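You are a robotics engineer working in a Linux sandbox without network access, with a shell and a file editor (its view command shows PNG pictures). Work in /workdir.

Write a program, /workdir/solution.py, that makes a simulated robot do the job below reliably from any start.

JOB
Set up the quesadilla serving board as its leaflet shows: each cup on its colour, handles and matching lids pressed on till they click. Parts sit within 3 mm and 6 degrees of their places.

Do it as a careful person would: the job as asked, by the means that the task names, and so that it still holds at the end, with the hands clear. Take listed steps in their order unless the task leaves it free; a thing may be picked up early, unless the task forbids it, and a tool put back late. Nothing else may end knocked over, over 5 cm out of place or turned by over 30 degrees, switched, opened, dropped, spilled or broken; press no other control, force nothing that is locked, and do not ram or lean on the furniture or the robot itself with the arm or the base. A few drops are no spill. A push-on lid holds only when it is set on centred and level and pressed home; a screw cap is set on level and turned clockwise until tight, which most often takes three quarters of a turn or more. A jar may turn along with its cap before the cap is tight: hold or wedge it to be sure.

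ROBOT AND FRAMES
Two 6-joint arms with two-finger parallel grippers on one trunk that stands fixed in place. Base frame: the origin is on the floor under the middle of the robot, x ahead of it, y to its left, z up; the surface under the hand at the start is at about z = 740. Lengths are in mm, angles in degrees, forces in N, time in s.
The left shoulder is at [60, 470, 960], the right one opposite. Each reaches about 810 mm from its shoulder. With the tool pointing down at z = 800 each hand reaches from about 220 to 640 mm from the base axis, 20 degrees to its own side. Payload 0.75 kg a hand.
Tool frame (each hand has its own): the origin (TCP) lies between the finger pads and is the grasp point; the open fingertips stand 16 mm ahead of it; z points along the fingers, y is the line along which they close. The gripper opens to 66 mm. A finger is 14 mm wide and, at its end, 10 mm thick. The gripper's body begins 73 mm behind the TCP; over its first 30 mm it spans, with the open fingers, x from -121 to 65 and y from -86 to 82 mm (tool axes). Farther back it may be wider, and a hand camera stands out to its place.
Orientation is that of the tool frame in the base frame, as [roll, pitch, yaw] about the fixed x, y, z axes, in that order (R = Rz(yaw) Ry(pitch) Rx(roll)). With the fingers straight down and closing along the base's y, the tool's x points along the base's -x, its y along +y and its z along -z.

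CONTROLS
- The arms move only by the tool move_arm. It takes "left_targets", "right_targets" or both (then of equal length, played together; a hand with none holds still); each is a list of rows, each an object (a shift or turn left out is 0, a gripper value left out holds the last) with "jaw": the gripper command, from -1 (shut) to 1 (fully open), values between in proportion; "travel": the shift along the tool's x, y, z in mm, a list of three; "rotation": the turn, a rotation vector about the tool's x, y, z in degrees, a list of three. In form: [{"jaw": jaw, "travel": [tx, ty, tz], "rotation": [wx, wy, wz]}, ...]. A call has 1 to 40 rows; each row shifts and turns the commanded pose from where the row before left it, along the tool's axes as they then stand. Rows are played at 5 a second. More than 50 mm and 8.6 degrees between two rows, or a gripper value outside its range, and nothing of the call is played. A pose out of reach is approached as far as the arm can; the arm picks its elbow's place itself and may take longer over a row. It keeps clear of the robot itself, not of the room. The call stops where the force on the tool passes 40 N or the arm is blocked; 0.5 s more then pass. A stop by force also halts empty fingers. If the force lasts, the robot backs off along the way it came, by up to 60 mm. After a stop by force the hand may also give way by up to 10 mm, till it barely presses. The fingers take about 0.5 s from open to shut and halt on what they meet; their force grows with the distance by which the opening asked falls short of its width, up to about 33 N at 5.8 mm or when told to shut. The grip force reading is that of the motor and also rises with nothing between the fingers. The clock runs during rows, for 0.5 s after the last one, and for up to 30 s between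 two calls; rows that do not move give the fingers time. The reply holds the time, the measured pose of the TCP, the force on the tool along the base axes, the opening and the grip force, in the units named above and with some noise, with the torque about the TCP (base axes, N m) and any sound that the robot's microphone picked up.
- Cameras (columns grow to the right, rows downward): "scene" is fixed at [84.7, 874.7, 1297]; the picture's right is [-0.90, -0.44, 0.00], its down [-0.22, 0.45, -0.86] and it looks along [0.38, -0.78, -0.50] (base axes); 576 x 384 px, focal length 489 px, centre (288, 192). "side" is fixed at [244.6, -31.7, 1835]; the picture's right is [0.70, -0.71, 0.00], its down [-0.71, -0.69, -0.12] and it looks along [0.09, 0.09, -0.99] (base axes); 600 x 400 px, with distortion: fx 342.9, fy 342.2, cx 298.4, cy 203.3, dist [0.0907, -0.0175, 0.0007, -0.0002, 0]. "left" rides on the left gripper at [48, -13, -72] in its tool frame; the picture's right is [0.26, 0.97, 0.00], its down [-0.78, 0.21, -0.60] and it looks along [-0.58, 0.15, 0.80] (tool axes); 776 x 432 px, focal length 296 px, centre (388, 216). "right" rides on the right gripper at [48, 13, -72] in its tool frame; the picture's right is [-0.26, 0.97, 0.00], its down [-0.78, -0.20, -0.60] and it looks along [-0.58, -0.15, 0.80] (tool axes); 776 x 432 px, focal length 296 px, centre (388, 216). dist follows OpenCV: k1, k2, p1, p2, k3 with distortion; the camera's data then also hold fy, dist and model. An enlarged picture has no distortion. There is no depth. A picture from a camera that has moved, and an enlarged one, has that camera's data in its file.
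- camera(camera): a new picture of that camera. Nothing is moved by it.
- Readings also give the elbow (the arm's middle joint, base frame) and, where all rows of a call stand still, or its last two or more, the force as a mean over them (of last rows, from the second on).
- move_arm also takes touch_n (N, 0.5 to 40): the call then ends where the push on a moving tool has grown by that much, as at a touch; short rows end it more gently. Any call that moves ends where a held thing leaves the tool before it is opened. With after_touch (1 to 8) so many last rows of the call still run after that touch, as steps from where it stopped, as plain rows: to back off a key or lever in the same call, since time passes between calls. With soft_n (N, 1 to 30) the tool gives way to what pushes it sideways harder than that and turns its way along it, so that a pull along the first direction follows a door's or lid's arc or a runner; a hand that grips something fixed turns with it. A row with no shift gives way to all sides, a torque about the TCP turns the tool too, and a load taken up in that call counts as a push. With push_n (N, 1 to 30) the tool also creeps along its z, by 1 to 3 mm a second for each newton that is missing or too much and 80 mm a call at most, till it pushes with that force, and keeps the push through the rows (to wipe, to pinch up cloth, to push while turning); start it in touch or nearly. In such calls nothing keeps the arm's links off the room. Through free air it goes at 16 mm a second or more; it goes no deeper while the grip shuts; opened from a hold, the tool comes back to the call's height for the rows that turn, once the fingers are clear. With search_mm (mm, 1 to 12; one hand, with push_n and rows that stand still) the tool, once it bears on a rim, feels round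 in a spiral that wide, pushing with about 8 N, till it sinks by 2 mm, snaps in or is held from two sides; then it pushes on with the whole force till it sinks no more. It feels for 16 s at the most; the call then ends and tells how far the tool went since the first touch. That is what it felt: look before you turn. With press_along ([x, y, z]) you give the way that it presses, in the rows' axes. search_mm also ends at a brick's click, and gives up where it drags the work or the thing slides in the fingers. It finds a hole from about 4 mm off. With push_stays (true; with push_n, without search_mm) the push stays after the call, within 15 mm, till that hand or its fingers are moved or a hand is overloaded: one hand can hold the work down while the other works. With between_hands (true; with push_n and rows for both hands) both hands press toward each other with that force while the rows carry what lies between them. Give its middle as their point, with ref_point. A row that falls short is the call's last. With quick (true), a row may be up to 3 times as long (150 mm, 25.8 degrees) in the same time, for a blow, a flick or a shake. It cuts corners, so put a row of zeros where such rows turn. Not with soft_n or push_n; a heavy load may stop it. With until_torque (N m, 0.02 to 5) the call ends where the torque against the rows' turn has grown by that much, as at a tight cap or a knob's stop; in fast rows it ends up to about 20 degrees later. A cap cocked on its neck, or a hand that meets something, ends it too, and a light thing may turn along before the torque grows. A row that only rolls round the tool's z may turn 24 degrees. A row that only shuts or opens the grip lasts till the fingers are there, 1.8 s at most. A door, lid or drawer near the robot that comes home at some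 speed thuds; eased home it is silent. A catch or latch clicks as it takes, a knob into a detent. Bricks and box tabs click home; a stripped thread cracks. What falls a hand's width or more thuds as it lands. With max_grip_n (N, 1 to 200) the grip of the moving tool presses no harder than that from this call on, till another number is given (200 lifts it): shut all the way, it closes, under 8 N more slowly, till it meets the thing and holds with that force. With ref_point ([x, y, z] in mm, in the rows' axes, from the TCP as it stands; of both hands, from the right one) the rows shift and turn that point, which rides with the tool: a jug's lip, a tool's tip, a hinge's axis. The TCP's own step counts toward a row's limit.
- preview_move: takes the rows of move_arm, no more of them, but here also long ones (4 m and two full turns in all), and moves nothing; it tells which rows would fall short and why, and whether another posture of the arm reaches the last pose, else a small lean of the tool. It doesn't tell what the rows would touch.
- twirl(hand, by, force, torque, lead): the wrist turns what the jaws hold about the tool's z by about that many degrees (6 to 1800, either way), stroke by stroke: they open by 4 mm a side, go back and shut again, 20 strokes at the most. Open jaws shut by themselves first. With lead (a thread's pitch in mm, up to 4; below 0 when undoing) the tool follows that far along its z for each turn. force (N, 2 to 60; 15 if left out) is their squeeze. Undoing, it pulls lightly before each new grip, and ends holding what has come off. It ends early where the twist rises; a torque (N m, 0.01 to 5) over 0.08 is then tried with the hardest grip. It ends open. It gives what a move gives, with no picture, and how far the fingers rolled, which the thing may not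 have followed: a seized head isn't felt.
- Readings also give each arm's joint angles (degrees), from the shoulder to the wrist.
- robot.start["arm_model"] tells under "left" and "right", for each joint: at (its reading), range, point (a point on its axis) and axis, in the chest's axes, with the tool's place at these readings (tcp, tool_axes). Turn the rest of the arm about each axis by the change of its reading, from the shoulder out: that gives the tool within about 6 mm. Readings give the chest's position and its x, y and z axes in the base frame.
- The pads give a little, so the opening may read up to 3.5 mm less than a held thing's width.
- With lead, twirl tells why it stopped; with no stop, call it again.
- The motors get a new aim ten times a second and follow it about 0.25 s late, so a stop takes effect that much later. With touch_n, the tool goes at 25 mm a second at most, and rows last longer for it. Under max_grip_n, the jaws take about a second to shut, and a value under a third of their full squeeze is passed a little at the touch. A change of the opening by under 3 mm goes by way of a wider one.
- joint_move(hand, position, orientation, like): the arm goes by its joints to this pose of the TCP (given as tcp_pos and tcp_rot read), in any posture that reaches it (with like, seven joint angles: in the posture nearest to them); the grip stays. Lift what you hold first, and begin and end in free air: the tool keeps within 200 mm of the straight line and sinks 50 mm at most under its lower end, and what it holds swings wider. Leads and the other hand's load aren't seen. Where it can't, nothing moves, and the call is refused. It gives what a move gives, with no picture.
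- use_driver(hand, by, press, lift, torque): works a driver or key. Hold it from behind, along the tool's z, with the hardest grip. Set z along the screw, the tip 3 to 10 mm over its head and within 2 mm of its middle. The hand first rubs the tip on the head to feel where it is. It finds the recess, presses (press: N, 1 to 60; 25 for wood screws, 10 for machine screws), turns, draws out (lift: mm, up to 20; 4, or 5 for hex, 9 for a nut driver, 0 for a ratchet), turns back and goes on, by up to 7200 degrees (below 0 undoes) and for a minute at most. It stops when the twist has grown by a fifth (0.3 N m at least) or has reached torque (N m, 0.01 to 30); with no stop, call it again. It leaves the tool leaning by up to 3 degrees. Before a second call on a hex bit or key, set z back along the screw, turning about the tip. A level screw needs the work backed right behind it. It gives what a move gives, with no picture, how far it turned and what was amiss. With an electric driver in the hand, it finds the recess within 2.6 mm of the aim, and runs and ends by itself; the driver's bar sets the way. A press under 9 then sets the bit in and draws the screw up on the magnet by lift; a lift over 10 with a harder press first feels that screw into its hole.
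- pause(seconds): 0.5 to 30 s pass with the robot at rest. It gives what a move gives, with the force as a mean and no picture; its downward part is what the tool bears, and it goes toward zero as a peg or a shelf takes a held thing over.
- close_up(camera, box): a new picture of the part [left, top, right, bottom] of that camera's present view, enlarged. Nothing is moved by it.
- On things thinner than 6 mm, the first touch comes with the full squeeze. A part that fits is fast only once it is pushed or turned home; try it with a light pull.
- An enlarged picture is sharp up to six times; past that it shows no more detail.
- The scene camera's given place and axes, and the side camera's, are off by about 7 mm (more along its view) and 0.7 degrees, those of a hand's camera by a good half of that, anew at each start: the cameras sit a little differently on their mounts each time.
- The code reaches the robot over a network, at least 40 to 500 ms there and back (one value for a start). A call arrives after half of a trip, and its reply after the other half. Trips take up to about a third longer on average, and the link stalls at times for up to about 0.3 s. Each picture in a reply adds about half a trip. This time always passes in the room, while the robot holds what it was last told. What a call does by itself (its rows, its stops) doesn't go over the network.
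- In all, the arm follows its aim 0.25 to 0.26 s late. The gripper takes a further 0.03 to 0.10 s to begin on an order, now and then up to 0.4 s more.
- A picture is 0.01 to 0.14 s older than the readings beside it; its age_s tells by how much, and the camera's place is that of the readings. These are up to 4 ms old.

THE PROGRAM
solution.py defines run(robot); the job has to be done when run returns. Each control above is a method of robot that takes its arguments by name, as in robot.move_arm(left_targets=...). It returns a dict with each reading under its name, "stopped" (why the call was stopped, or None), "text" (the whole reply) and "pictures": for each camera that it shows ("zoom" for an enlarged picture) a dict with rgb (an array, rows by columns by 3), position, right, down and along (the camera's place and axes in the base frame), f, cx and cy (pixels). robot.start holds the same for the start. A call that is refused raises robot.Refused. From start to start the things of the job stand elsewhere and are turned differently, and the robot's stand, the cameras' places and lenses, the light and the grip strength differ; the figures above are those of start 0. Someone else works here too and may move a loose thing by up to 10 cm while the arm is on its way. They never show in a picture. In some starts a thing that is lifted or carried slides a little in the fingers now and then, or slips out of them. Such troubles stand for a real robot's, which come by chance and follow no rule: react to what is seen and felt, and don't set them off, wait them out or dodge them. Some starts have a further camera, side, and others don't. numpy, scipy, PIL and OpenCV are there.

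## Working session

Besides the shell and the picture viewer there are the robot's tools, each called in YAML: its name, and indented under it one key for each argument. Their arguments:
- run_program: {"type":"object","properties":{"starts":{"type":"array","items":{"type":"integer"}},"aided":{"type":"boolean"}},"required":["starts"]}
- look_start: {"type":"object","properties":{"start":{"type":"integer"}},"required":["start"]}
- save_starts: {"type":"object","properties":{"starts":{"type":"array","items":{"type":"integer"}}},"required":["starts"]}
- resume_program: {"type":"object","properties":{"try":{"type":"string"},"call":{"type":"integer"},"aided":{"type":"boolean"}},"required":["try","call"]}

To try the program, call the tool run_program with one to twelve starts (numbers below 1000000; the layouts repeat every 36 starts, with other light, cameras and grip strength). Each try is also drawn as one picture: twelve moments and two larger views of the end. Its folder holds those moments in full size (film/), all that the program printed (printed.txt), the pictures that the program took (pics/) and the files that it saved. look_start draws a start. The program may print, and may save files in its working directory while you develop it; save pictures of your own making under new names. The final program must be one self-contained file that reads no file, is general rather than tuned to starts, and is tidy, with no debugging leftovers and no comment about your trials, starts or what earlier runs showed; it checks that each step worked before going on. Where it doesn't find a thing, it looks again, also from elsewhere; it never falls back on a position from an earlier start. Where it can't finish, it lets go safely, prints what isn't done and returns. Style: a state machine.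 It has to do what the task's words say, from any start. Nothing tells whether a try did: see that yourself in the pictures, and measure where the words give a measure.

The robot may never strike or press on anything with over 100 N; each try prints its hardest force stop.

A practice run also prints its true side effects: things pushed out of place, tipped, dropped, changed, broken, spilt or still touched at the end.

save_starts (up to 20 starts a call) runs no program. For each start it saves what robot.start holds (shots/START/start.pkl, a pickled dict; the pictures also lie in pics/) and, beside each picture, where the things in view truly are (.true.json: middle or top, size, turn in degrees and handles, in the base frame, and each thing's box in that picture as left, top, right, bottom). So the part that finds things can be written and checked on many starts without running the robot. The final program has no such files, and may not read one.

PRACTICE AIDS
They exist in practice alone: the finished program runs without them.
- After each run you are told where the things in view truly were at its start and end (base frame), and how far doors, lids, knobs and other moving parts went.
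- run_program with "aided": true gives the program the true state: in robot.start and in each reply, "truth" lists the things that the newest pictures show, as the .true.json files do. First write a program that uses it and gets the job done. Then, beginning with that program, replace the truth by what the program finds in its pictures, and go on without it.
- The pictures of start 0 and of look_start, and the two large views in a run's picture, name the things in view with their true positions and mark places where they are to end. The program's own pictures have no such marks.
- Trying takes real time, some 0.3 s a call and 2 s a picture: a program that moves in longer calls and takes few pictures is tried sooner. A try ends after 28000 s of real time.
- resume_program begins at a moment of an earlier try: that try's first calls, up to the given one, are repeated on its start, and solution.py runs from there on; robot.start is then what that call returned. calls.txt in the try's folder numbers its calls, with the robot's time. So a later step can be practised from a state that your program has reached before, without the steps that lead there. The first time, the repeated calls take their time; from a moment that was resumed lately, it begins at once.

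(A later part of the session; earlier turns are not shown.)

```bash
cd /workdir/dev; cat p2_shapes.py p5_plan.py
```

```text
# ---------------------------------------------------------------- the things of the job

TABLE_Z, BOARD_Z = 740.0, 764.0
SLOTS = [-112.0 + 29 * k for k in range(5)]
WELL_U, HOLE_U, PEG_U, PEG_V = 54.0, 105.0, 143.0, 36.0
RACK_SLOTS, RACK_HOLES, RACK_HOLE_Y = (-60, -30, 0, 30, 60), (-50, 0, 50), -80
DISH_Z = 68.5
LANES = {"red": -63.0, "white": 0.0, "green": 63.0}
DARKER, YELLOWER = (-1, 0, 0), (0, 0, 1)
TINT = {"red": (0, 1, 0), "white": (0.7, -0.5, -0.5), "green": (0, -1, 0)}


def rectangle(x0, x1, y0, y1, z=0.0):
    return [(x0, y0, z), (x1, y0, z), (x1, y1, z), (x0, y1, z)]


class BoardShape(Shape):
    """The board, with its origin in the middle of its top and x toward the wells."""

    def __init__(self):
        marks = [loop(rectangle(u - 3.6, u + 3.6, -25.6, 25.6), 3, DARKER, trim=1) for u in SLOTS]
        for colour, v in LANES.items():
            marks += [circle(WELL_U, v, -9.6, 14, 3, TINT[colour]), circle(WELL_U, v, 0, 24, 4, DARKER, 0.4),
                      circle(HOLE_U, v, 0, 4.8, 2, DARKER)]
        marks.append(loop(rectangle(-160, 160, -100, 100), 6, DARKER, 0.5, trim=2))
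        super().__init__([Solid(box(-160, 160, -100, 100, -24, 0), drawn=False)], marks)

    def seen_marks(self, eye):
        place, inward = self.marks[:, :3], self.marks[:, 6:9]
        at_top = place + (eye - place) * (place[:, 2:] / (place[:, 2:] - eye[2]))
        sunk = (place[:, 2] < 0) & (np.linalg.norm((at_top - place - 14 * inward)[:, :2], axis=1) > 22.5)
        facing = ((eye - place) * inward).sum(1) < 0
        near_side = (self.marks[:, 12] == 0.5) & facing
        return self.marks[~(sunk | near_side)]


def rack_shape():
    slots = [loop(rectangle(x - 3.6, x + 3.6, -25.6, 25.6, 18), 3, DARKER, 0.6, trim=1) for x in RACK_SLOTS]
    holes = [circle(x, RACK_HOLE_Y, 18, 4.8, 2, DARKER, 0.6) for x in RACK_HOLES]
    return Shape([Solid(box(-72.4, 72.4, -96.5, 48.7, 0, 18))], slots + holes, crease=0.7)


def cup_shape(colour):
    wall, rim = lathe([(20.2, 0), (23.4, 18), (25.2, 31.8)]), lathe([(26, 31.8), (26, 32.7), (25.1, 33.6)])
    return Shape([Solid(wall, drawn=False), Solid(rim)], [circle(0, 0, 33.6, 22.8, 2, weight=0.7)], TINT[colour], 0.8)


def lid_shape(colour):
    return Shape([Solid(lathe([(26.7, 5), (26.7, 8.1), (26, 8.8)])), Solid(lathe([(7.4, 8.8), (7.4, 21.6)], 16), 1.5),
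                  Solid(lathe([(8.3, 21.6), (8.3, 23.5), (7.3, 24.5)], 16), 1.5)], contrast=TINT[colour], crease=0.3)


def rounded(x, z, radius, count=5):
    """A quarter circle that rounds the corner at (x, z)."""
    return [(x - radius + radius * np.cos(a), z - radius + radius * np.sin(a)) for a in np.linspace(0, np.pi / 2, count)]


def handle_shape():
    bar = np.vstack([box(-49.7 + 6.9 - y, 49.7 - 6.9 + y, -y, y, 32.3 - z, 32.3 + z) for y, z in rounded(6.9, 5.8, 3.5, 3)])
    posts = [Solid(lathe([(7.9, 0), (7.9, 26.5)], 16, x)) for x in (-PEG_V, PEG_V)]
    return Shape([Solid(bar)] + posts, contrast=DARKER, crease=0)


def divider_shape():
    plate = [(side * x, z) for side in (1, -1) for x, z in rounded(41, 45.8, 8) + [(41, 12)]]
    return Shape([Solid(slab(plate, 5.8)), Solid(box(-25, 25, -2.9, 2.9, 0, 12))], crease=0.7)


def spoon_shape():
    dish = [np.insert(ring(k, 24)[:, :2] * (11.2, 16.1) + (0, DISH_Z), 1, y, axis=1)
            for k, y in ((1, -2.45), (0.945, -0.2), (0.66, 1.8), (0.35, 2.75))]
    return Shape([Solid(lathe([(3.9, 0), (3.9, 55.6)], 12), 2.5), Solid(np.vstack(dish), 1.2)], crease=0.1)


def quesadilla_shape():
    arc, inner = (ring(1, 32)[:17, :2] * size for size in ((52.3, 51.7), (51.6, 50.3)))
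    seams = [np.r_[np.insert(a + t * (b - a), 1, side * 4.6), np.insert(unit(b - a), 1, 0), 0, -side, 0, YELLOWER, 1]
             for side in (1, -1) for a, b in zip(arc, arc[1:]) for t in (1 / 6, 3 / 6, 5 / 6)]
    layers = [Solid(slab(inner.clip((-99, 0.6)), 9.1), 0.7)] + [Solid(slab(arc, 2.8) + (0, y, 0)) for y in (-5.95, 5.95)]
    return Shape(layers, [np.array(seams)], [YELLOWER, (0, 0, 0), (0, 0, 0)], crease=0)


FINGER_WEDGE = np.array([(x, y, 16.0) for x in (8.2, -1.7) for y in (0.1, 1.95)]
                        + [(x, y, -36.4) for x in (18.65, -20.7) for y in (5.4, 25.0)])
FINGER_ROOT = np.array([(x, y, z) for x, z, y0, y1 in ((18, -36, 5, 25), (-21, -36, 5, 25), (25, -46, 6, 30),
                                                       (28, -58, 6, 32), (25, -75, 6, 34), (-32, -60, 6, 32),
                                                       (-32, -75, 6, 34)) for y in (y0, y1)], float)
FINGERTIP = np.array([3.3, 0.0, 16.0])
FINGER = [Solid(box(-3.7, 10.3, 0, 10, -4, 16)), Solid(FINGER_WEDGE), Solid(FINGER_ROOT)]
HAND_BODY = [Solid(box(*sides), drawn=False) for sides in ((-122, -30, -28, 28, -140, -92), (-32, 32, -86, 86, -115, -73),
                                                           (30, 66, -32, 32, -105, -68), (-45, 45, -45, 45, -230, -110))]


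@functools.lru_cache(maxsize=None)
def fingers(opening, drawn=False):
    return Shape([Solid((piece + (0, opening / 2, 0)) * (1, side, 1), 1.0, drawn and piece is FINGER_WEDGE)
                  for side in (1, -1) for piece in (FINGER_WEDGE, FINGER_ROOT)], contrast=DARKER, crease=0)


class Kind:
    """A sort of part. Its origin is the middle of its foot, and x is its long axis. It is gripped across y
    at grip_z, where it is so wide, with the jaws open by spare more; it enters its seat by depth."""

    def __init__(self, name, shape, colour=None, width=0.0, grip_z=0.0, spare=0.0, squeeze=0.0, depth=0.0, round_=False):
        self.name, self.shape, self.colour, self.round = name, shape, colour, round_
        self.title, self.clicks = f"{colour} {name}" if round_ else name, name in ("handle", "lid")
        self.width, self.grip_z, self.spare, self.squeeze, self.depth = width, grip_z, spare, squeeze, depth
        self.height = shape.corners[:, 2].max()
        self.turns = range(0, 360, 15) if round_ else (0, 180)
        self.leans = sorted(range(0 if round_ or name == "spoon" else -56, 57, 8), key=abs)


BOARD = Kind("board", BoardShape())
RACK = Kind("rack", rack_shape(), "grey")
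HANDLE = Kind("handle", handle_shape(), "black", 14, 33, 18, 200, 10)
DIVIDER = Kind("divider", divider_shape(), None, 6, 35, 12, 200, 12)
SPOON = Kind("spoon", spoon_shape(), None, 7, 46, 24, 22, 16)
QUESADILLA = Kind("quesadilla", quesadilla_shape(), "orange", 15, 44, 10, 15, 34)
CUPS = {c: Kind("cup", cup_shape(c), c, 52, 26, 14, 20, 9, True) for c in LANES}
LIDS = {c: Kind("lid", lid_shape(c), c, 16, 19, 18, 200, 5, True) for c in LANES}
RACK_SEATS = [(DIVIDER, flat(x, 0, 6, 90)) for x in RACK_SLOTS] + [(SPOON, flat(x, RACK_HOLE_Y, 4)) for x in RACK_HOLES]
LEAFLET_STEPS = [
    [(HANDLE, flat(u, 0, 0, 90)) for u in (-PEG_U, PEG_U)],
    [(DIVIDER, flat(u, 0, -12, 90)) for u in SLOTS],
    [(CUPS[c], flat(WELL_U, v, -9)) for c, v in LANES.items()],
    [(LIDS[c], flat(WELL_U, v, 19.5)) for c, v in LANES.items()],
    [(SPOON, flat(HOLE_U, v, -16)) for v in LANES.values()],
    [(QUESADILLA, flat(u + 14.5, 0, 0, 90)) for u in SLOTS[:4]],
]


class Thing:
    """Something in the room. If it stands in a carrier (the board, the rack or a hand), it moves with that."""

    def __init__(self, kind, local=None, carrier=None):
        self.kind, self.local, self.carrier, self.haunts = kind, local, carrier, []

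    @property
    def located(self):
        return self.local is not None and (self.carrier is None or self.carrier.located)

    @property
    def T(self):
        return self.carrier.T @ self.local if self.carrier else self.local

    def put(self, T, carrier=None):
        self.carrier, self.local = carrier, inv(carrier.T) @ T if carrier else T


class Seat(Thing):
    """A place for a part, which it enters by depth. One that belongs to no step of the leaflet is a stop on the way."""

    def __init__(self, kind, local, carrier, depth=0.0, step=None):
        super().__init__(kind, local, carrier)
        self.depth, self.step = depth, step
        self.part, self.tries, self.attempts = None, 0, []


# ---------------------------------------------------------------- planning grips

class Room:
    """The things as obstacles for the hand. The fingers may nudge a part aside by the give."""

    def __init__(self, things, give):
        self.give = give
        self.cloud = np.vstack([apply(thing.T, thing.kind.shape.skin) for thing in things])
        self.slabs = [(thing.kind.shape.solids[0], inv(thing.T)) for thing in things if thing.kind in (BOARD, RACK)]

    def gap(self, solids, points, corners, give=0.0):
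        gaps = [solid.depth(points).min(initial=99.0) + give for solid in solids] + [corners[:, 2].min() - TABLE_Z]
        return min(gaps + [slab_.depth(apply(back, corners)).min() for slab_, back in self.slabs])

    def crowding(self, T, opening):
        """A cost for how near the fingers and the hand's body come to things."""
        points = apply(inv(T), self.cloud[np.linalg.norm(self.cloud - T[:3, 3], axis=1) < 190])
        mirrored = np.c_[points[:, 0], np.abs(points[:, 1]) - opening / 2, points[:, 2]]
        finger = self.gap(FINGER, mirrored[np.abs(points[:, 0]) < 45], apply(T, fingers(round(opening)).corners), self.give)
        corners = apply(T, np.vstack([solid.corners for solid in HAND_BODY]))
        body = self.gap(HAND_BODY, points[points[:, 2] < -45], corners)
        if finger < 0.5 or body < 3:
            return np.inf
        at_leaflet = (corners[:, 0] - 0.3 * (corners[:, 2] - TABLE_Z)).max() - 700
        return (6 * ramp(finger, 6, 0) ** 2 + 6 * ramp(body, 16, 2) ** 2 + 8 * ramp(at_leaflet, 0, 50) ** 2
                + 3 * ramp(corners[:, 2].min(), 785, 755))


Grip = collections.namedtuple("Grip", "cost pose opening")
Carry = collections.namedtuple("Carry", "cost hand lean grip held")
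NO_GRIP, NO_CARRY = Grip(np.inf, None, None), Carry(np.inf, None, None, None, None)
PADS = shift(*FINGERTIP - (0, 0, 7))


def grip_on(kind, lean, twist=0.0):
    """A way to grip a part, with the tool's pose in the part's frame. The tool leans about the line along
    which the jaws close. If it is also twisted about the upright, the closing jaws turn the part that much."""
    G = flat(0, 0, kind.grip_z, twist) @ turn(1, -lean) @ pose(DOWN) @ inv(PADS)
    return Grip(2.0 * bool(twist) + (twist / 18) ** 2, G, kind.width + kind.spare + 0.6 * abs(twist))


def grips_on(kind, lean, twists):
    """The ways to take a part. A quesadilla that stands between others leaves room for a narrow opening only."""
    grips = [grip_on(kind, lean, twist) for twist in twists]
    return grips + [Grip(1.0, grips[0].pose, letting_go(kind, None).opening)] * (kind is QUESADILLA)


def clamped(held, G):
    """A part's pose in the hand for a grip G. From the planned grip it can only slide in the plane of the pads."""
    return inv(nudge(held, offset(held, G) * (1, 0, 1, 0, 1, 0)))


def letting_go(kind, held):
    return Grip(0.0, held, kind.width + kind.spare * {"cup": 1.0, "spoon": 1.0, "quesadilla": 0.45}.get(kind.name, 0.6))


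def looking(hand, kind, T, near):
    """Where the tool halts to look at what it is to grip at pose T. From far it sees both ends of a quesadilla."""
    up, back, aside = (14, 18, 0) if near else (20, 50, 30 * (kind is QUESADILLA))
    return drawn_in(hand, shift(z=up) @ T @ shift(x=aside, z=-back))


def strain(hand, T, slack=0.0):
    """A cost for how near to its limits the arm comes at a pose and while lifting from it."""
    if not (can_reach(hand, T, slack) and can_reach(hand, shift(z=45) @ T, slack)
            and within_limits(inverse(hand, drawn_in(hand, shift(z=105) @ T)), 3.0 + slack)):
        return np.inf
    q = inverse(hand, T)
    return (3 * ramp(norm(wrist(hand, T)), 540, REACH) ** 2 + 2 * ramp(q[1], -19, -13) ** 2
            + (q[3] / 110) ** 4 + ramp(q[4], 40, 12) + (q[5] / 150) ** 4)


def stance(room, hand, kind, T, grips, leaving, slack=0.0):
    """The cheapest of the grips on a part that is at a pose; the part's symmetry adds more of them."""
    options = [Grip(cost + strain(hand, T @ turn(2, yaw) @ G, slack), turn(2, yaw) @ G, opening)
               for cost, G, opening in grips for yaw in kind.turns]
    best = NO_GRIP
    for cost, G, opening in sorted(options, key=lambda option: option.cost):
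        if cost >= best.cost:
            break
        cost += room.crowding(shift(z=-1.0 * leaving) @ T @ G, opening)
        if cost < best.cost and not leaving:
            cost += 0.5 * sum(room.crowding(looking(hand, kind, T @ G, near), WIDE_OPEN) for near in (True, False))
        if cost < best.cost:
            best = Grip(cost, G, opening)
    return best


def plan_carry(room, source, seat, twists=(0,), limit=np.inf):
    """The cheapest way for one hand to take a part from a pose to a seat. Ways that were tried before cost more."""
    best, kind = NO_CARRY, seat.kind
    for lean, hand in itertools.product(kind.leans, HANDS):
        cost = (lean / 25) ** 2 + sum(1.5 for way in seat.attempts[1:] if way.hand == hand and abs(way.lean - lean) < 12)
        held = grip_on(kind, lean).pose
        if cost < min(best.cost, limit):
            cost += stance(room, hand, kind, seat.T, [letting_go(kind, held)], True).cost
        if cost < min(best.cost, limit):
            grip = stance(room, hand, kind, source, grips_on(kind, lean, twists), False)
            if cost + grip.cost < min(best.cost, limit):
                held = min((turn(2, yaw) @ held for yaw in kind.turns), key=lambda G: norm(offset(G, grip.pose)[3:]))
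                best = Carry(cost + grip.cost, hand, lean, grip, held)
    return best


def twists_of(world, part):
    """How far a part can be turned where it stands."""
    if part.carrier or part.kind.round:
        return (0,)
    return [0] + [twist for twist in (12, -12, 24, -24, 36, -36, 48, -48) if world.is_free(part, part.T @ turn(2, twist))]


def plan_move(world, parts, goal, stops, give):
    """Which of the parts to take, how, and where to: to the goal, or first to a stop from which it can be passed on."""
    best, cost, detour = (None, None, None), np.inf, 3 if goal.kind is SPOON else 5
    rooms = {part: Room(world.things(part), give) for part in parts}
    for part in parts:
        carry = plan_carry(rooms[part], part.T, goal, twists_of(world, part), cost)
        if carry.cost < cost:
            best, cost = (part, carry, goal), carry.cost
    for part in (part for part in parts if part.carrier is not world.board or cost == np.inf):
        for stop in stops if cost > detour + 4 else ():
            onward = plan_carry(rooms[part], stop.T, goal, limit=cost - detour)
            if onward.hand:
                carry = plan_carry(rooms[part], part.T, stop, twists_of(world, part), cost - detour - onward.cost)
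                if carry.hand:
                    best, cost = (part, carry, stop), carry.cost + onward.cost + detour
    return best
```

```bash
cd /workdir/dev; cat p4_arm.py; cat x1.py
```

```text
# ---------------------------------------------------------------- moving an arm

LIMITS = np.array([[-100, -110, 18.5, -150, 12, -170], [100, -13, 160, 150, 120, 170]], float)
WIDE_OPEN = 66.0
CLEAR_Z = 848.0


class Trouble(Exception):
    """A step did not go as it should."""


def within_limits(q, slack=0.0):
    return bool((q > LIMITS[0] - slack).all() and (q < LIMITS[1] + slack).all())


def can_reach(hand, T, slack=0.0):
    return norm(wrist(hand, T)) < REACH + slack and within_limits(inverse(hand, T), slack)


def drawn_in(hand, T, spare=0.0):
    """The pose, drawn level toward the shoulder as far as is needed to reach it."""
    w = wrist(hand, T)
    room = np.sqrt(max((REACH - spare) ** 2 - w[2] ** 2, 1.0))
    return shift(*(w[:2] * min(0.0, room / norm(w[:2]) - 1))) @ T


def heading(hand, point):
    way = np.asarray(point, float) - SHOULDER[hand]
    return np.arctan2(way[1], way[0]) / RAD


def parked(hand):
    point = (340, 500 * SIDE[hand], 1030)
    return flat(*point, heading(hand, point)) @ pose(DOWN)


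def peering(hand, point, distance, yaw=0.0, lean=0.0):
    """A pose from which the hand's camera sees a point, clear of the fingers. The line of sight is turned
    by yaw from the arm's heading and leans by lean, and also outward as far as the arm needs."""
    sight = turn(2, yaw) @ turn(1, -lean) @ pose(DOWN) @ shift(z=-distance) @ turn(1, 14) @ shift(*-nominal_mount(hand)[:3, 3])
    for outward in range(0, 60, 3):
        T = flat(*point, heading(hand, point)) @ turn(1, -outward) @ sight
        if can_reach(hand, T):
            return T
    return None


def line(A, B, step, twist=0.0):
    """Poses from after A up to B. The twist is the part of the turn that is made about the upright."""
    rest = rotvec(inv(A) @ turn(2, -twist) @ B)
    count = int(max(1, np.ceil(max(norm(B[:3, 3] - A[:3, 3]) / step, (abs(twist) + norm(rest)) / (0.2 * step)))))
    return [pose(turn(2, twist * t)[:3, :3] @ A[:3, :3] @ rot(rest * t), A[:3, 3] + t * (B[:3, 3] - A[:3, 3]))
            for t in np.arange(1, count + 1) / count]


def swing(hand, A, B, step):
    """A way from A to B that keeps a held part upright, or else one on which all joints turn evenly."""
    qa, qb = inverse(hand, A), inverse(hand, B)
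    near = (qb[0] - qa[0]) - (qb[5] - qa[5])
    D = B[:3, :3] @ A[:3, :3].T
    twist = np.arctan2(D[1, 0] - D[0, 1], D[0, 0] + D[1, 1]) / RAD
    twist += 360 * round((near - twist) / 360)
    way = [drawn_in(hand, T, -4.0) for T in line(A, B, step, twist)]
    joints = np.array([qa] + [inverse(hand, T) for T in way])
    if within_limits(joints, 3.5) and np.abs(np.diff(joints, axis=0)).max() < 30:
        return way
    return [forward(hand, q) for q in np.linspace(qa, qb, len(way) + 2)[1:]]


class Arm:
    """One arm. Poses given to it are true ones. Its joints stick, so each is commanded ahead of where it
    is to come to rest, by a lead that depends on the way it moves; a trim takes up the rest."""

    LEADS = np.array([[-0.15, 0.0, -0.7, -0.15, -0.25, -0.2], [0.15, -0.35, -0.05, 0.2, 0.25, 0.2]])
    SLACK = np.array([[0.08, 0.5, 0.25, 0.15, 0.15, 0.15], [0.08, 0.12, 0.25, 0.15, 0.15, 0.15]])
    EASY = np.array([0, -0.9, -0.5, 0, 0, 0])
    located = True

    def __init__(self, robot, hand):
        self.robot, self.hand, self.calibration = robot, hand, Calibration(hand)
        self.rising, self.lifting_lead = np.ones(6, bool), -2.3
        self.bias, self.load, self.sounds = np.zeros(3), None, []
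        self.take(robot.start)
        self.lose_command()

    def take(self, reply):
        self.reply, self.opening = reply, reply[self.hand + "_opening"]
        turned = Rotation.from_euler("xyz", reply[self.hand + "_tcp_rot"], degrees=True).as_matrix()
        self.reading = pose(turned, reply[self.hand + "_tcp_pos"] + self.bias)
        self.hear(reply)

    def hear(self, reply):
        heard = " ".join(re.findall("^heard.*", reply["text"], re.MULTILINE))
        self.sounds += [(sound, self.reading) for sound in re.findall("snap|click|pop", heard)]

    def clicked(self):
        """Whether the last sound was that of something going home."""
        return bool(self.sounds) and self.sounds[-1][0] != "pop"

    def lose_command(self, lag=0.0):
        """A push or a stop of either arm sets the commanded pose anew, to about the measured one."""
        self.command = forward(self.hand, inverse(self.hand, self.reading) + lag)
        self.trim, self.anchored = np.zeros(3), False

    @property
    def tool(self):
        return self.calibration.true(self.reading)

    T = tool

    def look(self):
        reply = self.robot.camera(camera=self.hand)
        self.picture = reply["pictures"][self.hand]
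        self.hear(reply)
        view = self.calibration.view(self.picture, fingers(round(self.opening)))
        self.bias = self.bias + np.clip(0.2 * (view.reading - self.reading)[:3, 3], -0.05, 0.05)
        self.reading = view.reading
        return view

    def play(self, rows, **options):
        """Plays rows; returns why they were cut short, if they were."""
        for first in range(0, len(rows), 40):
            self.take(self.robot.move_arm(**{self.hand + "_targets": rows[first:first + 40]}, **options))
            stopped = self.reply["stopped"] or ("out of reach" if "out of reach" in self.reply["text"] else None)
            if stopped or "push_n" in options or "touch_n" in options:
                self.lose_command(self.EASY * bool(self.reply["stopped"]))
                return stopped
        return None

    def rows_to(self, command):
        rows = []
        for T in line(self.command, command, 42.0):
            step, self.command = offset(self.command, T), T
            rows.append({"travel": step[:3].tolist(), "rotation": step[3:].tolist()})
        return rows

    def follow(self, poses, rest=1, jaws=None, learn=True, **options):
        """Moves through the poses, one in each row."""
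        q, rows = inverse(self.hand, self.reading), []
        first = q[1]
        for T in poses:
            aim = self.calibration.reading(T)
            target = inverse(self.hand, aim)
            self.rising = target - q > np.where(self.rising, -self.SLACK[0], self.SLACK[1])
            q = np.where((target > q) == self.rising, target, q)
            lead = np.where(self.rising, self.LEADS[1], self.LEADS[0])
            lever = norm(wrist(self.hand, aim)[:2]) / 500
            lead[1] += 0.0 if self.rising[1] else self.lifting_lead * lever
            rows += self.rows_to(shift(*self.trim) @ forward(self.hand, target + lead))
        if jaws is not None:
            rows[0]["jaw"] = jaw_value(jaws)
        stopped = self.play(rows + [{}] * rest, **options)
        if stopped or norm((aim - self.reading)[:3, 3]) > 35:
            raise Trouble(f"the {self.hand} arm did not get there: {stopped or 'it is held back'}")
        reached = inverse(self.hand, self.reading)
        if learn and not self.rising[1]:
            self.lifting_lead += 0.4 * np.clip(target[1] - reached[1], -1, 1) * (reached[1] < first - 0.5)
            learn, reached[1] = reached[1] > first - 2, target[1]
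        if learn:
            self.trim = np.clip(self.trim + 0.6 * (aim - forward(self.hand, reached))[:3, 3], -12, 12)

    def move(self, T, step, **options):
        self.follow(line(self.tool, T, step), **options)

    def settle(self, T, within):
        """Comes down to a pose, and corrects itself till it is that near to it, without rising again."""
        sunk = 0.0
        for _ in range(6):
            self.move(shift(z=sunk) @ T, 2.5)
            too_high = (self.tool - T)[2, 3]
            if apart(self.tool, T) < within and too_high < within + 0.7 or abs(too_high) > 4.5 or self.clicked():
                break
            self.trim[2] += 0.4 * max(0.0, sunk - too_high)
            sunk = min(sunk, too_high)

    def lift(self, height):
        """Goes straight up, gently at first."""
        A = self.tool
        self.move(shift(z=8) @ A, 3, learn=False)
        self.trim[:2] += 0.7 * np.clip((A - self.tool)[:2, 3], -5, 5)
        self.follow(line(shift(z=8) @ A, shift(z=18) @ A, 5) + line(shift(z=18) @ A, shift(z=height) @ A, 10), learn=self.anchored)

    def press(self, force, **options):
        """Pushes straight down; tells whether a click was heard."""
        if not self.rising[1]:
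            self.play(self.easing())
        down = -UP @ self.tool[:3, :3]
        if not self.play([{}] * (3 if options else 8), push_n=force, press_along=down.tolist(), **options) and force > 5:
            self.play([{"travel": (1.5 * down).tolist()}] * 5, touch_n=0.5)
        return self.clicked()

    def holds(self, kind):
        return max(kind.width - 6, 1.5) < self.opening < kind.width + 2.5

    def travel(self, T, jaws=None):
        """Goes to a pose, over all that stands on the table."""
        points = np.vstack([FINGER_WEDGE] + [solid.corners for solid in HAND_BODY]
                           + ([apply(self.load.local, self.load.kind.shape.corners)] if self.load else []))

        def raised(P):
            return drawn_in(self.hand, shift(z=max(0.0, CLEAR_Z - apply(P, points)[:, 2].min())) @ P, -4.0)

        A, step = self.tool, 30.0 if self.load else 40.0
        up, over = raised(A), raised(T)
        if not self.anchored:
            self.follow(line(A, up, step), learn=False)
            self.anchor()
            A = up = self.tool
        across = [raised(P) for P in swing(self.hand, up, over, step)]
        self.follow(line(A, up, step) + across + [over] + line(over, T, 0.7 * step), rest=2, jaws=jaws)

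    def anchor(self):
        """Makes the commanded pose known again."""
        self.command = drawn_in(self.hand, self.command, 3.0)
        angles = Rotation.from_matrix(self.command[:3, :3]).as_euler("xyz", degrees=True)
        self.take(self.robot.joint_move(hand=self.hand, position=self.command[:3, 3].tolist(), orientation=angles.tolist(),
                                        like=list(self.reply[self.hand + "_joint angles"])))
        self.trim, self.anchored = np.zeros(3), True

    def easing(self):
        """Rows that take the strain off the joints, so that the hand doesn't spring."""
        self.rising[1] = True
        return self.rows_to(forward(self.hand, inverse(self.hand, self.reading) + self.EASY))

    def set_jaws(self, opening, **options):
        """A stop by force halts the jaws too, and then they are told again."""
        for _ in range(3):
            if not self.play(self.easing() + [{"jaw": jaw_value(opening)}, {}], **options):
                break


def jaw_value(opening):
    return float(np.clip(2 * opening / WIDE_OPEN - 1, -1, 1))
import rec, devlog
def run(robot):
    robot=rec.Recorder(robot); say=devlog.hook(globals(),robot); J=Job(robot); J.run(); print(robot.n,'calls',round(robot.t))
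```

```bash
cd /workdir/dev; cat p1_geom.py
```

```text
import collections
import enum
import functools
import itertools
import re

import cv2
import numpy as np
from scipy.optimize import least_squares
from scipy.spatial import ConvexHull
from scipy.spatial.transform import Rotation

# ---------------------------------------------------------------- geometry (mm, degrees)

RAD = np.pi / 180
GRAIN = 0.75
UP = np.array([0.0, 0.0, 1.0])
DOWN = np.diag([-1.0, 1.0, -1.0])


def rot(vector):
    return Rotation.from_rotvec(np.asarray(vector, float) * RAD).as_matrix()


def rotvec(R):
    return Rotation.from_matrix(R[..., :3, :3]).as_rotvec() / RAD


def turn(axis, angle):
    """The 4x4 turn about coordinate axis 0, 1 or 2."""
    T, c, s = np.eye(4), np.cos(angle * RAD), np.sin(angle * RAD)
    i, j = (axis + 1) % 3, (axis + 2) % 3
    T[i, i], T[i, j], T[j, i], T[j, j] = c, -s, s, c
    return T


def pose(R=None, p=(0, 0, 0)):
    T = np.eye(4)
    if R is not None:
        T[:3, :3] = R
    T[:3, 3] = p
    return T


def shift(x=0.0, y=0.0, z=0.0):
    return pose(None, (x, y, z))


def flat(x, y, z, yaw=0.0):
    return shift(x, y, z) @ turn(2, yaw)


def inv(T):
    return pose(T[:3, :3].T, -T[:3, :3].T @ T[:3, 3])


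def apply(T, points):
    return np.asarray(points, float) @ T[:3, :3].T + T[:3, 3]


def nudge(T, d):
    """T shifted by d[:3] and turned by d[3:], both in its own axes."""
    return T @ pose(rot(d[3:]), d[:3])


def offset(A, B):
    """The nudge that takes A to B."""
    D = inv(A) @ B
    return np.r_[D[:3, 3], rotvec(D)]


def yaw_of(T):
    return np.arctan2(T[1, 0], T[0, 0]) / RAD


def lean_of(T):
    return np.arccos(np.clip(T[2, 2], -1, 1)) / RAD


def norm(v):
    return float(np.linalg.norm(v))


def apart(A, B):
    return norm((A - B)[:2, 3])


def unit(v):
    return v / (np.linalg.norm(v, axis=-1, keepdims=True) + 1e-12)


# ---------------------------------------------------------------- arm kinematics

HANDS = ("left", "right")
SIDE, OTHER = {"left": 1, "right": -1}, {"left": "right", "right": "left"}
SHOULDER = {hand: np.array([60.0, 470.0 * SIDE[hand], 960.0]) for hand in HANDS}
UPPER_ARM, FOREARM, HAND_LENGTH = 305.85, 300.0, 199.7
REACH = 597.0


def forward(hand, q):
    T = pose(None, SHOULDER[hand]) @ turn(2, q[0]) @ turn(1, q[1]) @ shift(UPPER_ARM)
    T = T @ turn(1, q[2]) @ shift(FOREARM) @ turn(0, q[3]) @ turn(1, q[4]) @ turn(0, q[5])
    return T @ shift(HAND_LENGTH) @ turn(1, 90)


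def wrist(hand, T):
    """The wrist's centre, seen from the shoulder."""
    return T[..., :3, 3] - HAND_LENGTH * T[..., :3, 2] - SHOULDER[hand]


def inverse(hand, T):
    w = wrist(hand, T)
    cos = np.clip((w @ w - UPPER_ARM ** 2 - FOREARM ** 2) / (2 * UPPER_ARM * FOREARM), -1, 1)
    elbow = np.arccos(cos)
    pitch = -np.arctan2(w[2], norm(w[:2])) - np.arctan2(FOREARM * np.sin(elbow), UPPER_ARM + FOREARM * cos)
    q = np.array([np.arctan2(w[1], w[0]), pitch, elbow]) / RAD
    M = (turn(2, q[0]) @ turn(1, q[1] + q[2])).T @ pose(T[:3, :3]) @ turn(1, -90)
    rest = [np.arctan2(M[1, 0], -M[2, 0]), np.arccos(np.clip(M[0, 0], -1, 1)), np.arctan2(M[0, 1], M[0, 2])]
    return np.r_[q, np.array(rest) / RAD]


def nominal_mount(hand):
    """The hand camera's frame (right, down, along) in the tool frame, before calibration."""
    s = SIDE[hand]
    U, _, V = np.linalg.svd([[0.256 * s, -0.7757, -0.5768], [0.9667, 0.2054 * s, 0.1528 * s], [0, -0.5966, 0.8024]])
    return pose(U @ V, (48.2, -12.8 * s, -72.6))


# ---------------------------------------------------------------- shapes

class Solid:
    """A convex piece: its corners, its planes, and samples along its edges."""

    def __init__(self, points, step=2.0, drawn=True):
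        points = np.asarray(points, float)
        hull = ConvexHull(points)
        self.corners = points[hull.vertices]
        self.planes = np.unique(hull.equations.round(4), axis=0)
        self.centre = (self.corners.min(0) + self.corners.max(0)) / 2
        self.radius = np.linalg.norm(self.corners - self.centre, axis=1).max()
        rows = []
        for i, facet in enumerate(hull.simplices if drawn else []):
            for k, j in enumerate(hull.neighbors[i]):
                n1, n2 = hull.equations[i, :3], hull.equations[j, :3]
                if j > i and n1 @ n2 < 0.9995:
                    a, b = points[np.delete(facet, k)]
                    count = max(1, round(norm(b - a) / step))
                    rows += [np.r_[a + (b - a) * (m + 0.5) / count, unit(b - a), n1, n2, norm(b - a) / count / step]
                             for m in range(count)]
        self.edges = np.array(rows).reshape(-1, 13)
        self.struts = points[np.vstack([hull.simplices[:, :2], hull.simplices[:, 1:], hull.simplices[:, ::2]])]

    def depth(self, points):
        """How far each point lies outside (negative: inside), by the nearest plane."""
        return (points @ self.planes[:, :3].T + self.planes[:, 3]).max(1)

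    def hides(self, eye, points, margin):
        """Which points are hidden from the eye by this piece, grown by the margin."""
        rays = points - eye
        along = np.clip(rays @ (self.centre - eye) / (rays * rays).sum(1), 0, 1)
        near = np.linalg.norm(eye + along[:, None] * rays - self.centre, axis=1) < self.radius + margin + 1
        if near.any():
            start = self.planes[:, :3] @ eye + self.planes[:, 3] - margin
            slope = rays[near] @ self.planes[:, :3].T
            t = -start / np.where(np.abs(slope) < 1e-9, 1e-9, slope)
            enter = np.where(slope < 0, t, 0).max(1)
            near[near] = enter < np.where(slope >= 0, t, 1).min(1).clip(None, 1)
        return near


def box(x0, x1, y0, y1, z0, z1):
    return np.array([(x, y, z) for x in (x0, x1) for y in (y0, y1) for z in (z0, z1)], float)


def ring(radius, count):
    a = np.arange(count) * 2 * np.pi / count
    return np.c_[radius * np.cos(a), radius * np.sin(a), 0 * a]


def lathe(profile, sides=32, x=0.0, y=0.0):
    a = np.arange(sides) * 2 * np.pi / sides
    grow = 2 / (1 + np.cos(np.pi / sides))
    return np.vstack([np.c_[x + r * grow * np.cos(a), y + r * grow * np.sin(a), z + 0 * a] for r, z in profile])


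def slab(outline, thickness):
    """An outline in the x-z plane, thickened along y."""
    return np.array([(x, y, z) for x, z in outline for y in (-thickness / 2, thickness / 2)], float)


def loop(points, step, contrast=(0, 0, 0), weight=1.0, trim=0.0):
    """Marks along a closed outline on a level face: place, tangent, inward way, contrast, weight."""
    points, rows = np.asarray(points, float), []
    for a, b in zip(points, np.roll(points, -1, 0)):
        length, t = norm(b - a), unit(b - a)
        count = max(1, round((length - 2 * trim) / step))
        rows += [np.r_[a + t * (trim + (length - 2 * trim) * (m + 0.5) / count), t, np.cross(UP, t), contrast, weight]
                 for m in range(count)]
    return np.array(rows)


def circle(x, y, z, r, step, contrast=(0, 0, 0), weight=1.0):
    sides = max(8, round(2 * np.pi * r / step))
    a = np.arange(sides) * 2 * np.pi / sides
    r = r / np.cos(np.pi / sides)
    return loop(np.c_[x + r * np.cos(a), y + r * np.sin(a), z + 0 * a], 1e3, contrast, weight)


class Shape:
    """Convex pieces with drawn marks on them. The contrast of an edge is the way in which the
    colour features change when going inward across it; all zero if that isn't known."""

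    def __init__(self, solids, marks=(), contrast=(0, 0, 0), crease=0.5):
        self.solids, self.contrasts, self.crease = solids, np.broadcast_to(contrast, (len(solids), 3)), crease
        self.marks = np.vstack(marks) if len(marks) else np.zeros((0, 13))
        self.corners = np.vstack([s.corners for s in solids])

    def skin(self):
        """Points on the surface, about 3 mm apart along the edges."""
        points = np.vstack([np.linspace(a, b, 2 + int(norm(b - a) / 3)) for s in self.solids for a, b in s.struts])
        return points[np.unique(np.floor(points / 3), axis=0, return_index=True)[1]]

    def hides(self, eye, points, margin):
        hidden = np.zeros(len(points), bool)
        for solid in self.solids:
            hidden |= solid.hides(eye, points, margin)
        return hidden

    def seen_marks(self, eye):
        marks = self.marks[self.marks[:, 2] < eye[2]]
        return marks[~self.hides(eye, marks[:, :3], -0.3)]

    def outline(self, eye):
        """All edge samples that can be seen from the eye, in the form of marks."""
        found = [self.seen_marks(eye)]
        for solid, contrast in zip(self.solids, self.contrasts):
            E = solid.edges
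            front1, front2 = (((eye - E[:, :3]) * E[:, k:k + 3]).sum(1) > 0 for k in (6, 9))
            rim = front1 != front2
            keep = rim | (front1 & front2 & ((E[:, 6:9] * E[:, 9:12]).sum(1) < 0.6) & (self.crease > 0))
            E, rim = E[keep], rim[keep]
            seen, backed = np.ones(len(E), bool), np.zeros(len(E), bool)
            beyond = E[:, :3] + 100 * unit(E[:, :3] - eye)
            for other in self.solids:
                if other is not solid and len(E):
                    seen &= ~other.hides(eye, E[:, :3], 0.2)
                    backed |= other.hides(eye, beyond, 0.0)
            free = rim & ~backed
            marks = np.c_[E[:, :6], -(E[:, 6:9] + E[:, 9:12]), free[:, None] * contrast,
                          E[:, 12] * np.where(free, 1.0, self.crease)]
            found.append(marks[seen & (marks[:, 12] > 0)])
        return np.vstack(found)


def moved(shape, A, B):
    """How far a shape's corners move, at the most, from one pose to another."""
    return np.linalg.norm(apply(A, shape.corners) - apply(B, shape.corners), axis=1).max()


class Group:
    """Shapes that stand fixed to each other, each with its pose in the group's frame. The first counts most."""

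    def __init__(self, members):
        self.members = members
        self.corners = np.vstack([apply(T, shape.corners) for shape, T in members])

    def outline(self, eye):
        found = []
        for i, (shape, T) in enumerate(self.members):
            marks = shape.outline(apply(inv(T), eye))
            marks = np.c_[apply(T, marks[:, :3]), marks[:, 3:6] @ T[:3, :3].T, marks[:, 6:9] @ T[:3, :3].T, marks[:, 9:]]
            found.append(np.c_[marks[:, :12], marks[:, 12] * (0.4 if i else 1), np.full(len(marks), i)])
        marks = np.vstack(found)
        for i, (shape, T) in enumerate(self.members):
            back = inv(T)
            marks = marks[~shape.hides(apply(back, eye), apply(back, marks[:, :3]), 0.3) | (marks[:, 13] == i)]
        return marks[:, :13]


# ---------------------------------------------------------------- pictures and model fitting

def camera_frame(picture):
    U, _, V = np.linalg.svd(np.array([picture["right"], picture["down"], picture["along"]]).T)
    return pose(U @ V, picture["position"])


class View:
    """A picture with its camera frame and its colour features (brightness, redness, yellowness)."""

    def __init__(self, picture, frame, blockers=()):
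        self.frame, self.blockers = frame, list(blockers)
        self.f, self.centre = picture["f"], np.array([picture["cx"], picture["cy"]]) - 0.5
        rgb = picture["rgb"].astype(np.float32)
        self.size = np.array(rgb.shape[1::-1])
        rgb /= max(np.percentile(rgb[::4, ::4].mean(2), 88), 8.0)
        log = np.log(rgb + 0.06)
        light = 2 * np.sqrt(rgb @ np.float32([0.3, 0.59, 0.11]) + 0.01)
        self.features = np.dstack([light, 0.7 * (log[..., 0] - log[..., 1]), 0.7 * (log[..., 1] - log[..., 2])])
        self.classes = {}

    @property
    def eye(self):
        return self.frame[:3, 3]

    @functools.lru_cache(maxsize=10)
    def smooth(self, sigma):
        return cv2.GaussianBlur(self.features, (0, 0), sigma)

    def free(self):
        """The pixels that no blocker covers."""
        mask = np.ones(self.size[::-1], np.uint8)
        for shape, T in self.blockers:
            for solid in shape.solids:
                corners = apply(T, solid.corners)
                if ((corners - self.eye) @ self.frame[:3, 2]).max() > 0:
                    hull = cv2.convexHull(self.project(corners).clip(-3e4, 3e4).astype(np.int32))
                    cv2.fillConvexPoly(mask, hull, 0)
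        return cv2.erode(mask, np.ones((7, 7)))

    def project(self, points):
        X = apply(inv(self.frame), points)
        return self.centre + self.f * X[..., :2] / np.maximum(X[..., 2:], 1.0)

    def cast(self, pixels, z):
        """Where the rays through the pixels meet the level plane at height z."""
        pixels = np.asarray(pixels, float)
        rays = np.c_[(pixels - self.centre) / self.f, np.ones(len(pixels))] @ self.frame[:3, :3].T
        return self.eye + rays * ((z - self.eye[2]) / np.minimum(rays[:, 2], -1e-3))[:, None]

    def sees(self, points, blockers=(), margin=1.5):
        uv = self.project(points)
        seen = ((uv > 3) & (uv < self.size - 4)).all(1) & ((points - self.eye) @ self.frame[:3, 2] > 15)
        for shape, T in self.blockers + list(blockers):
            if seen.any():
                back = inv(T)
                seen[seen] = ~shape.hides(apply(back, self.eye), apply(back, points[seen]), margin)
        return seen

    def sample(self, pixels, sigma=0.6):
        return cv2.remap(self.smooth(round(sigma * 5) / 5), np.atleast_3d(pixels).astype(np.float32), None, cv2.INTER_LINEAR,
                         borderMode=cv2.BORDER_REPLICATE)


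class Edges:
    """The edges that a shape at a pose should show in a view, and how they move when it is nudged.
    They are measured in grains: pixels, or more than that where a pixel is finer than the shapes are true."""

    def __init__(self, view, shape, T, blockers):
        marks = shape.outline(apply(inv(T), view.eye))
        self.total = marks[:, 12].sum()
        marks = marks[view.sees(apply(T, marks[:, :3]), blockers)]
        self.view, self.marks, self.contrast = view, marks, marks[:, 9:12]
        M = inv(view.frame) @ T
        X, R = apply(M, marks[:, :3]), M[:3, :3]
        self.uv = view.centre + view.f * X[:, :2] / X[:, 2:]
        tangent = marks[:, 3:6] @ R.T
        tangent = tangent[:, :2] - X[:, :2] / X[:, 2:] * tangent[:, 2:]
        self.weight = marks[:, 12] * np.clip(1.5 * np.linalg.norm(tangent, axis=1), 0, 1)
        self.tangent = unit(tangent)
        normal = self.tangent[:, ::-1] * (1, -1)
        slope = np.c_[normal, -(normal * X[:, :2]).sum(1) / X[:, 2]] * (view.f / X[:, 2:]) @ R
        inward = np.where((slope * marks[:, 6:9]).sum(1) < 0, -1.0, 1.0)[:, None]
        grain = np.clip(GRAIN * view.f / X[:, 2:], 1, 2.4)
        self.normal, slope = normal * inward * grain, slope * inward / grain
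        self.tangent, self.blur = self.tangent * grain, 0.6 * np.median(grain) if len(X) else 0.6
        self.jacobian = np.c_[slope, np.cross(marks[:, :3], slope) * RAD]

    def responses(self, half, step):
        """Edge strength along each sample's normal, at 2 * half + 1 places."""
        k = np.arange(-half - 1, half + 2) * step
        line = self.uv[:, None] + k[None, :, None] * self.normal[:, None]
        along = 1.3 * step * self.tangent[:, None]
        values = sum(self.view.sample(line + s * along, self.blur * step) for s in (-1, 0, 1)) / 3
        change = (values[:, 2:] - values[:, :-2]) / 2
        strength = np.linalg.norm(change, axis=2)
        signed = (change * self.contrast[:, None]).sum(2)
        known = self.contrast.any(1)[:, None]
        inside = ((line > 0) & (line < self.view.size - 1)).all(2)[:, 1:-1]
        return np.where(known, np.sqrt(np.clip(signed, 0, None) * strength), strength) * inside


class Fit:
    """A fitted pose with its support (share of the seen edges found) and its information matrix."""

    def __init__(self, T, support=0.0, seen=0.0, share=0.0, information=None):
        self.T, self.support, self.seen, self.share = T, support, seen, share
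        self.information = np.zeros((6, 6)) if information is None else information


def search(edges, spread, start, rng):
    """The best nudge (in standard deviations) over whole response profiles, by cross-entropy search."""
    moves = np.hstack([e.jacobian.T for e in edges]).T @ spread
    step = float(np.clip(np.percentile(np.linalg.norm(moves, axis=1), 80) / 8, 1.0, 6.0))
    half = 30
    table = np.vstack([e.responses(half, step) for e in edges])
    table = table / (table + 0.04)
    table = (table - table.mean(1, keepdims=True)) * np.concatenate([e.weight for e in edges])[:, None]
    table[:, [0, -1]] = 0
    pick = rng.permutation(len(table))[:350]
    table, moves = table[pick].astype(np.float32), (moves[pick] / step).astype(np.float32)
    rows = np.arange(len(table)) * table.shape[1]
    scale = np.abs(table).max(1).sum() + 1e-6

    def score(z):
        index = np.clip(z.astype(np.float32) @ moves.T + (half + 0.5), 0, 2 * half).astype(np.int32)
        return table.ravel()[index + rows].sum(1) / scale - 0.006 * ((z + start) ** 2).sum(1)

    n = spread.shape[1]
    z = np.vstack([np.zeros(n), rng.normal(size=(4000, n)) * rng.choice([0.4, 0.9, 1.4], (4000, 1)) - start])
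    for width in (0.35, 0.2, 0.12, 0.07, 0.04):
        elite = z[np.argsort(-score(z))[:24]]
        z = np.vstack([elite, np.repeat(elite, 30, 0) + rng.normal(size=(720, n)) * width])
    return z[np.argmax(score(z))], step


def track(views, shape, T, sigma, blockers=(), coarse=True):
    """Fits a shape to one or more views. sigma holds the prior's standard deviations of a nudge
    of T, or is a matrix whose columns are such nudges."""
    sigma = np.asarray(sigma, float)
    spread = np.diag(sigma)[:, sigma > 0] if sigma.ndim == 1 else sigma
    z, rng, step = np.zeros(spread.shape[1]), np.random.default_rng(0), 1.0

    def edges_now():
        found = [Edges(view, shape, nudge(T, spread @ z), blockers) for view in views]
        return [e for e in found if len(e.uv)]

    for narrow in (1.0, 0.35) if coarse else ():
        edges = edges_now()
        if sum(len(e.uv) for e in edges) < 8:
            return Fit(T)
        dz, step = search(edges, spread * narrow, z * (narrow == 1), rng)
        z = z + dz * narrow
    for half, step in ((4, min(max(step, 1.5), 3.0)), (4, 1.0), (3, 1.0)):
        edges = edges_now()
        if sum(len(e.uv) for e in edges) < 8:
            return Fit(T)
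        table = np.vstack([e.responses(half, step) for e in edges])
        rows = np.arange(len(table))
        peak = (table * np.exp(-0.5 * (np.arange(-half, half + 1) / half) ** 2))[:, 1:-1].argmax(1) + 1
        a, b, c = table[rows, peak - 1], table[rows, peak], table[rows, peak + 1]
        found = (peak - half + np.clip((a - c) / (2 * (a - 2 * b + c) - 1e-9), -1, 1)) * step
        weight = np.concatenate([e.weight for e in edges])
        quality = b ** 2 / (b ** 2 + 0.02 ** 2) * (b > 0.9 * np.maximum(a, c))
        J = np.vstack([e.jacobian for e in edges])
        A, dz = J @ spread, 0 * z
        for _ in range(6):
            agree = quality / (1 + ((found - A @ dz) / (0.45 * half * step)) ** 2) ** 2
            w = weight * agree * min(1.0, 60 / weight.sum())
            dz = np.linalg.solve(A.T @ (A * w[:, None]) + np.eye(len(z)), A.T @ (w * found) - z)
        z = z + dz
    seen = sum(e.marks[:, 12].sum() for e in edges)
    return Fit(nudge(T, spread @ z), float(weight @ agree / weight.sum()), float(weight.sum()),
               float(seen / sum(e.total for e in edges)), J.T @ (J * w[:, None]))
```

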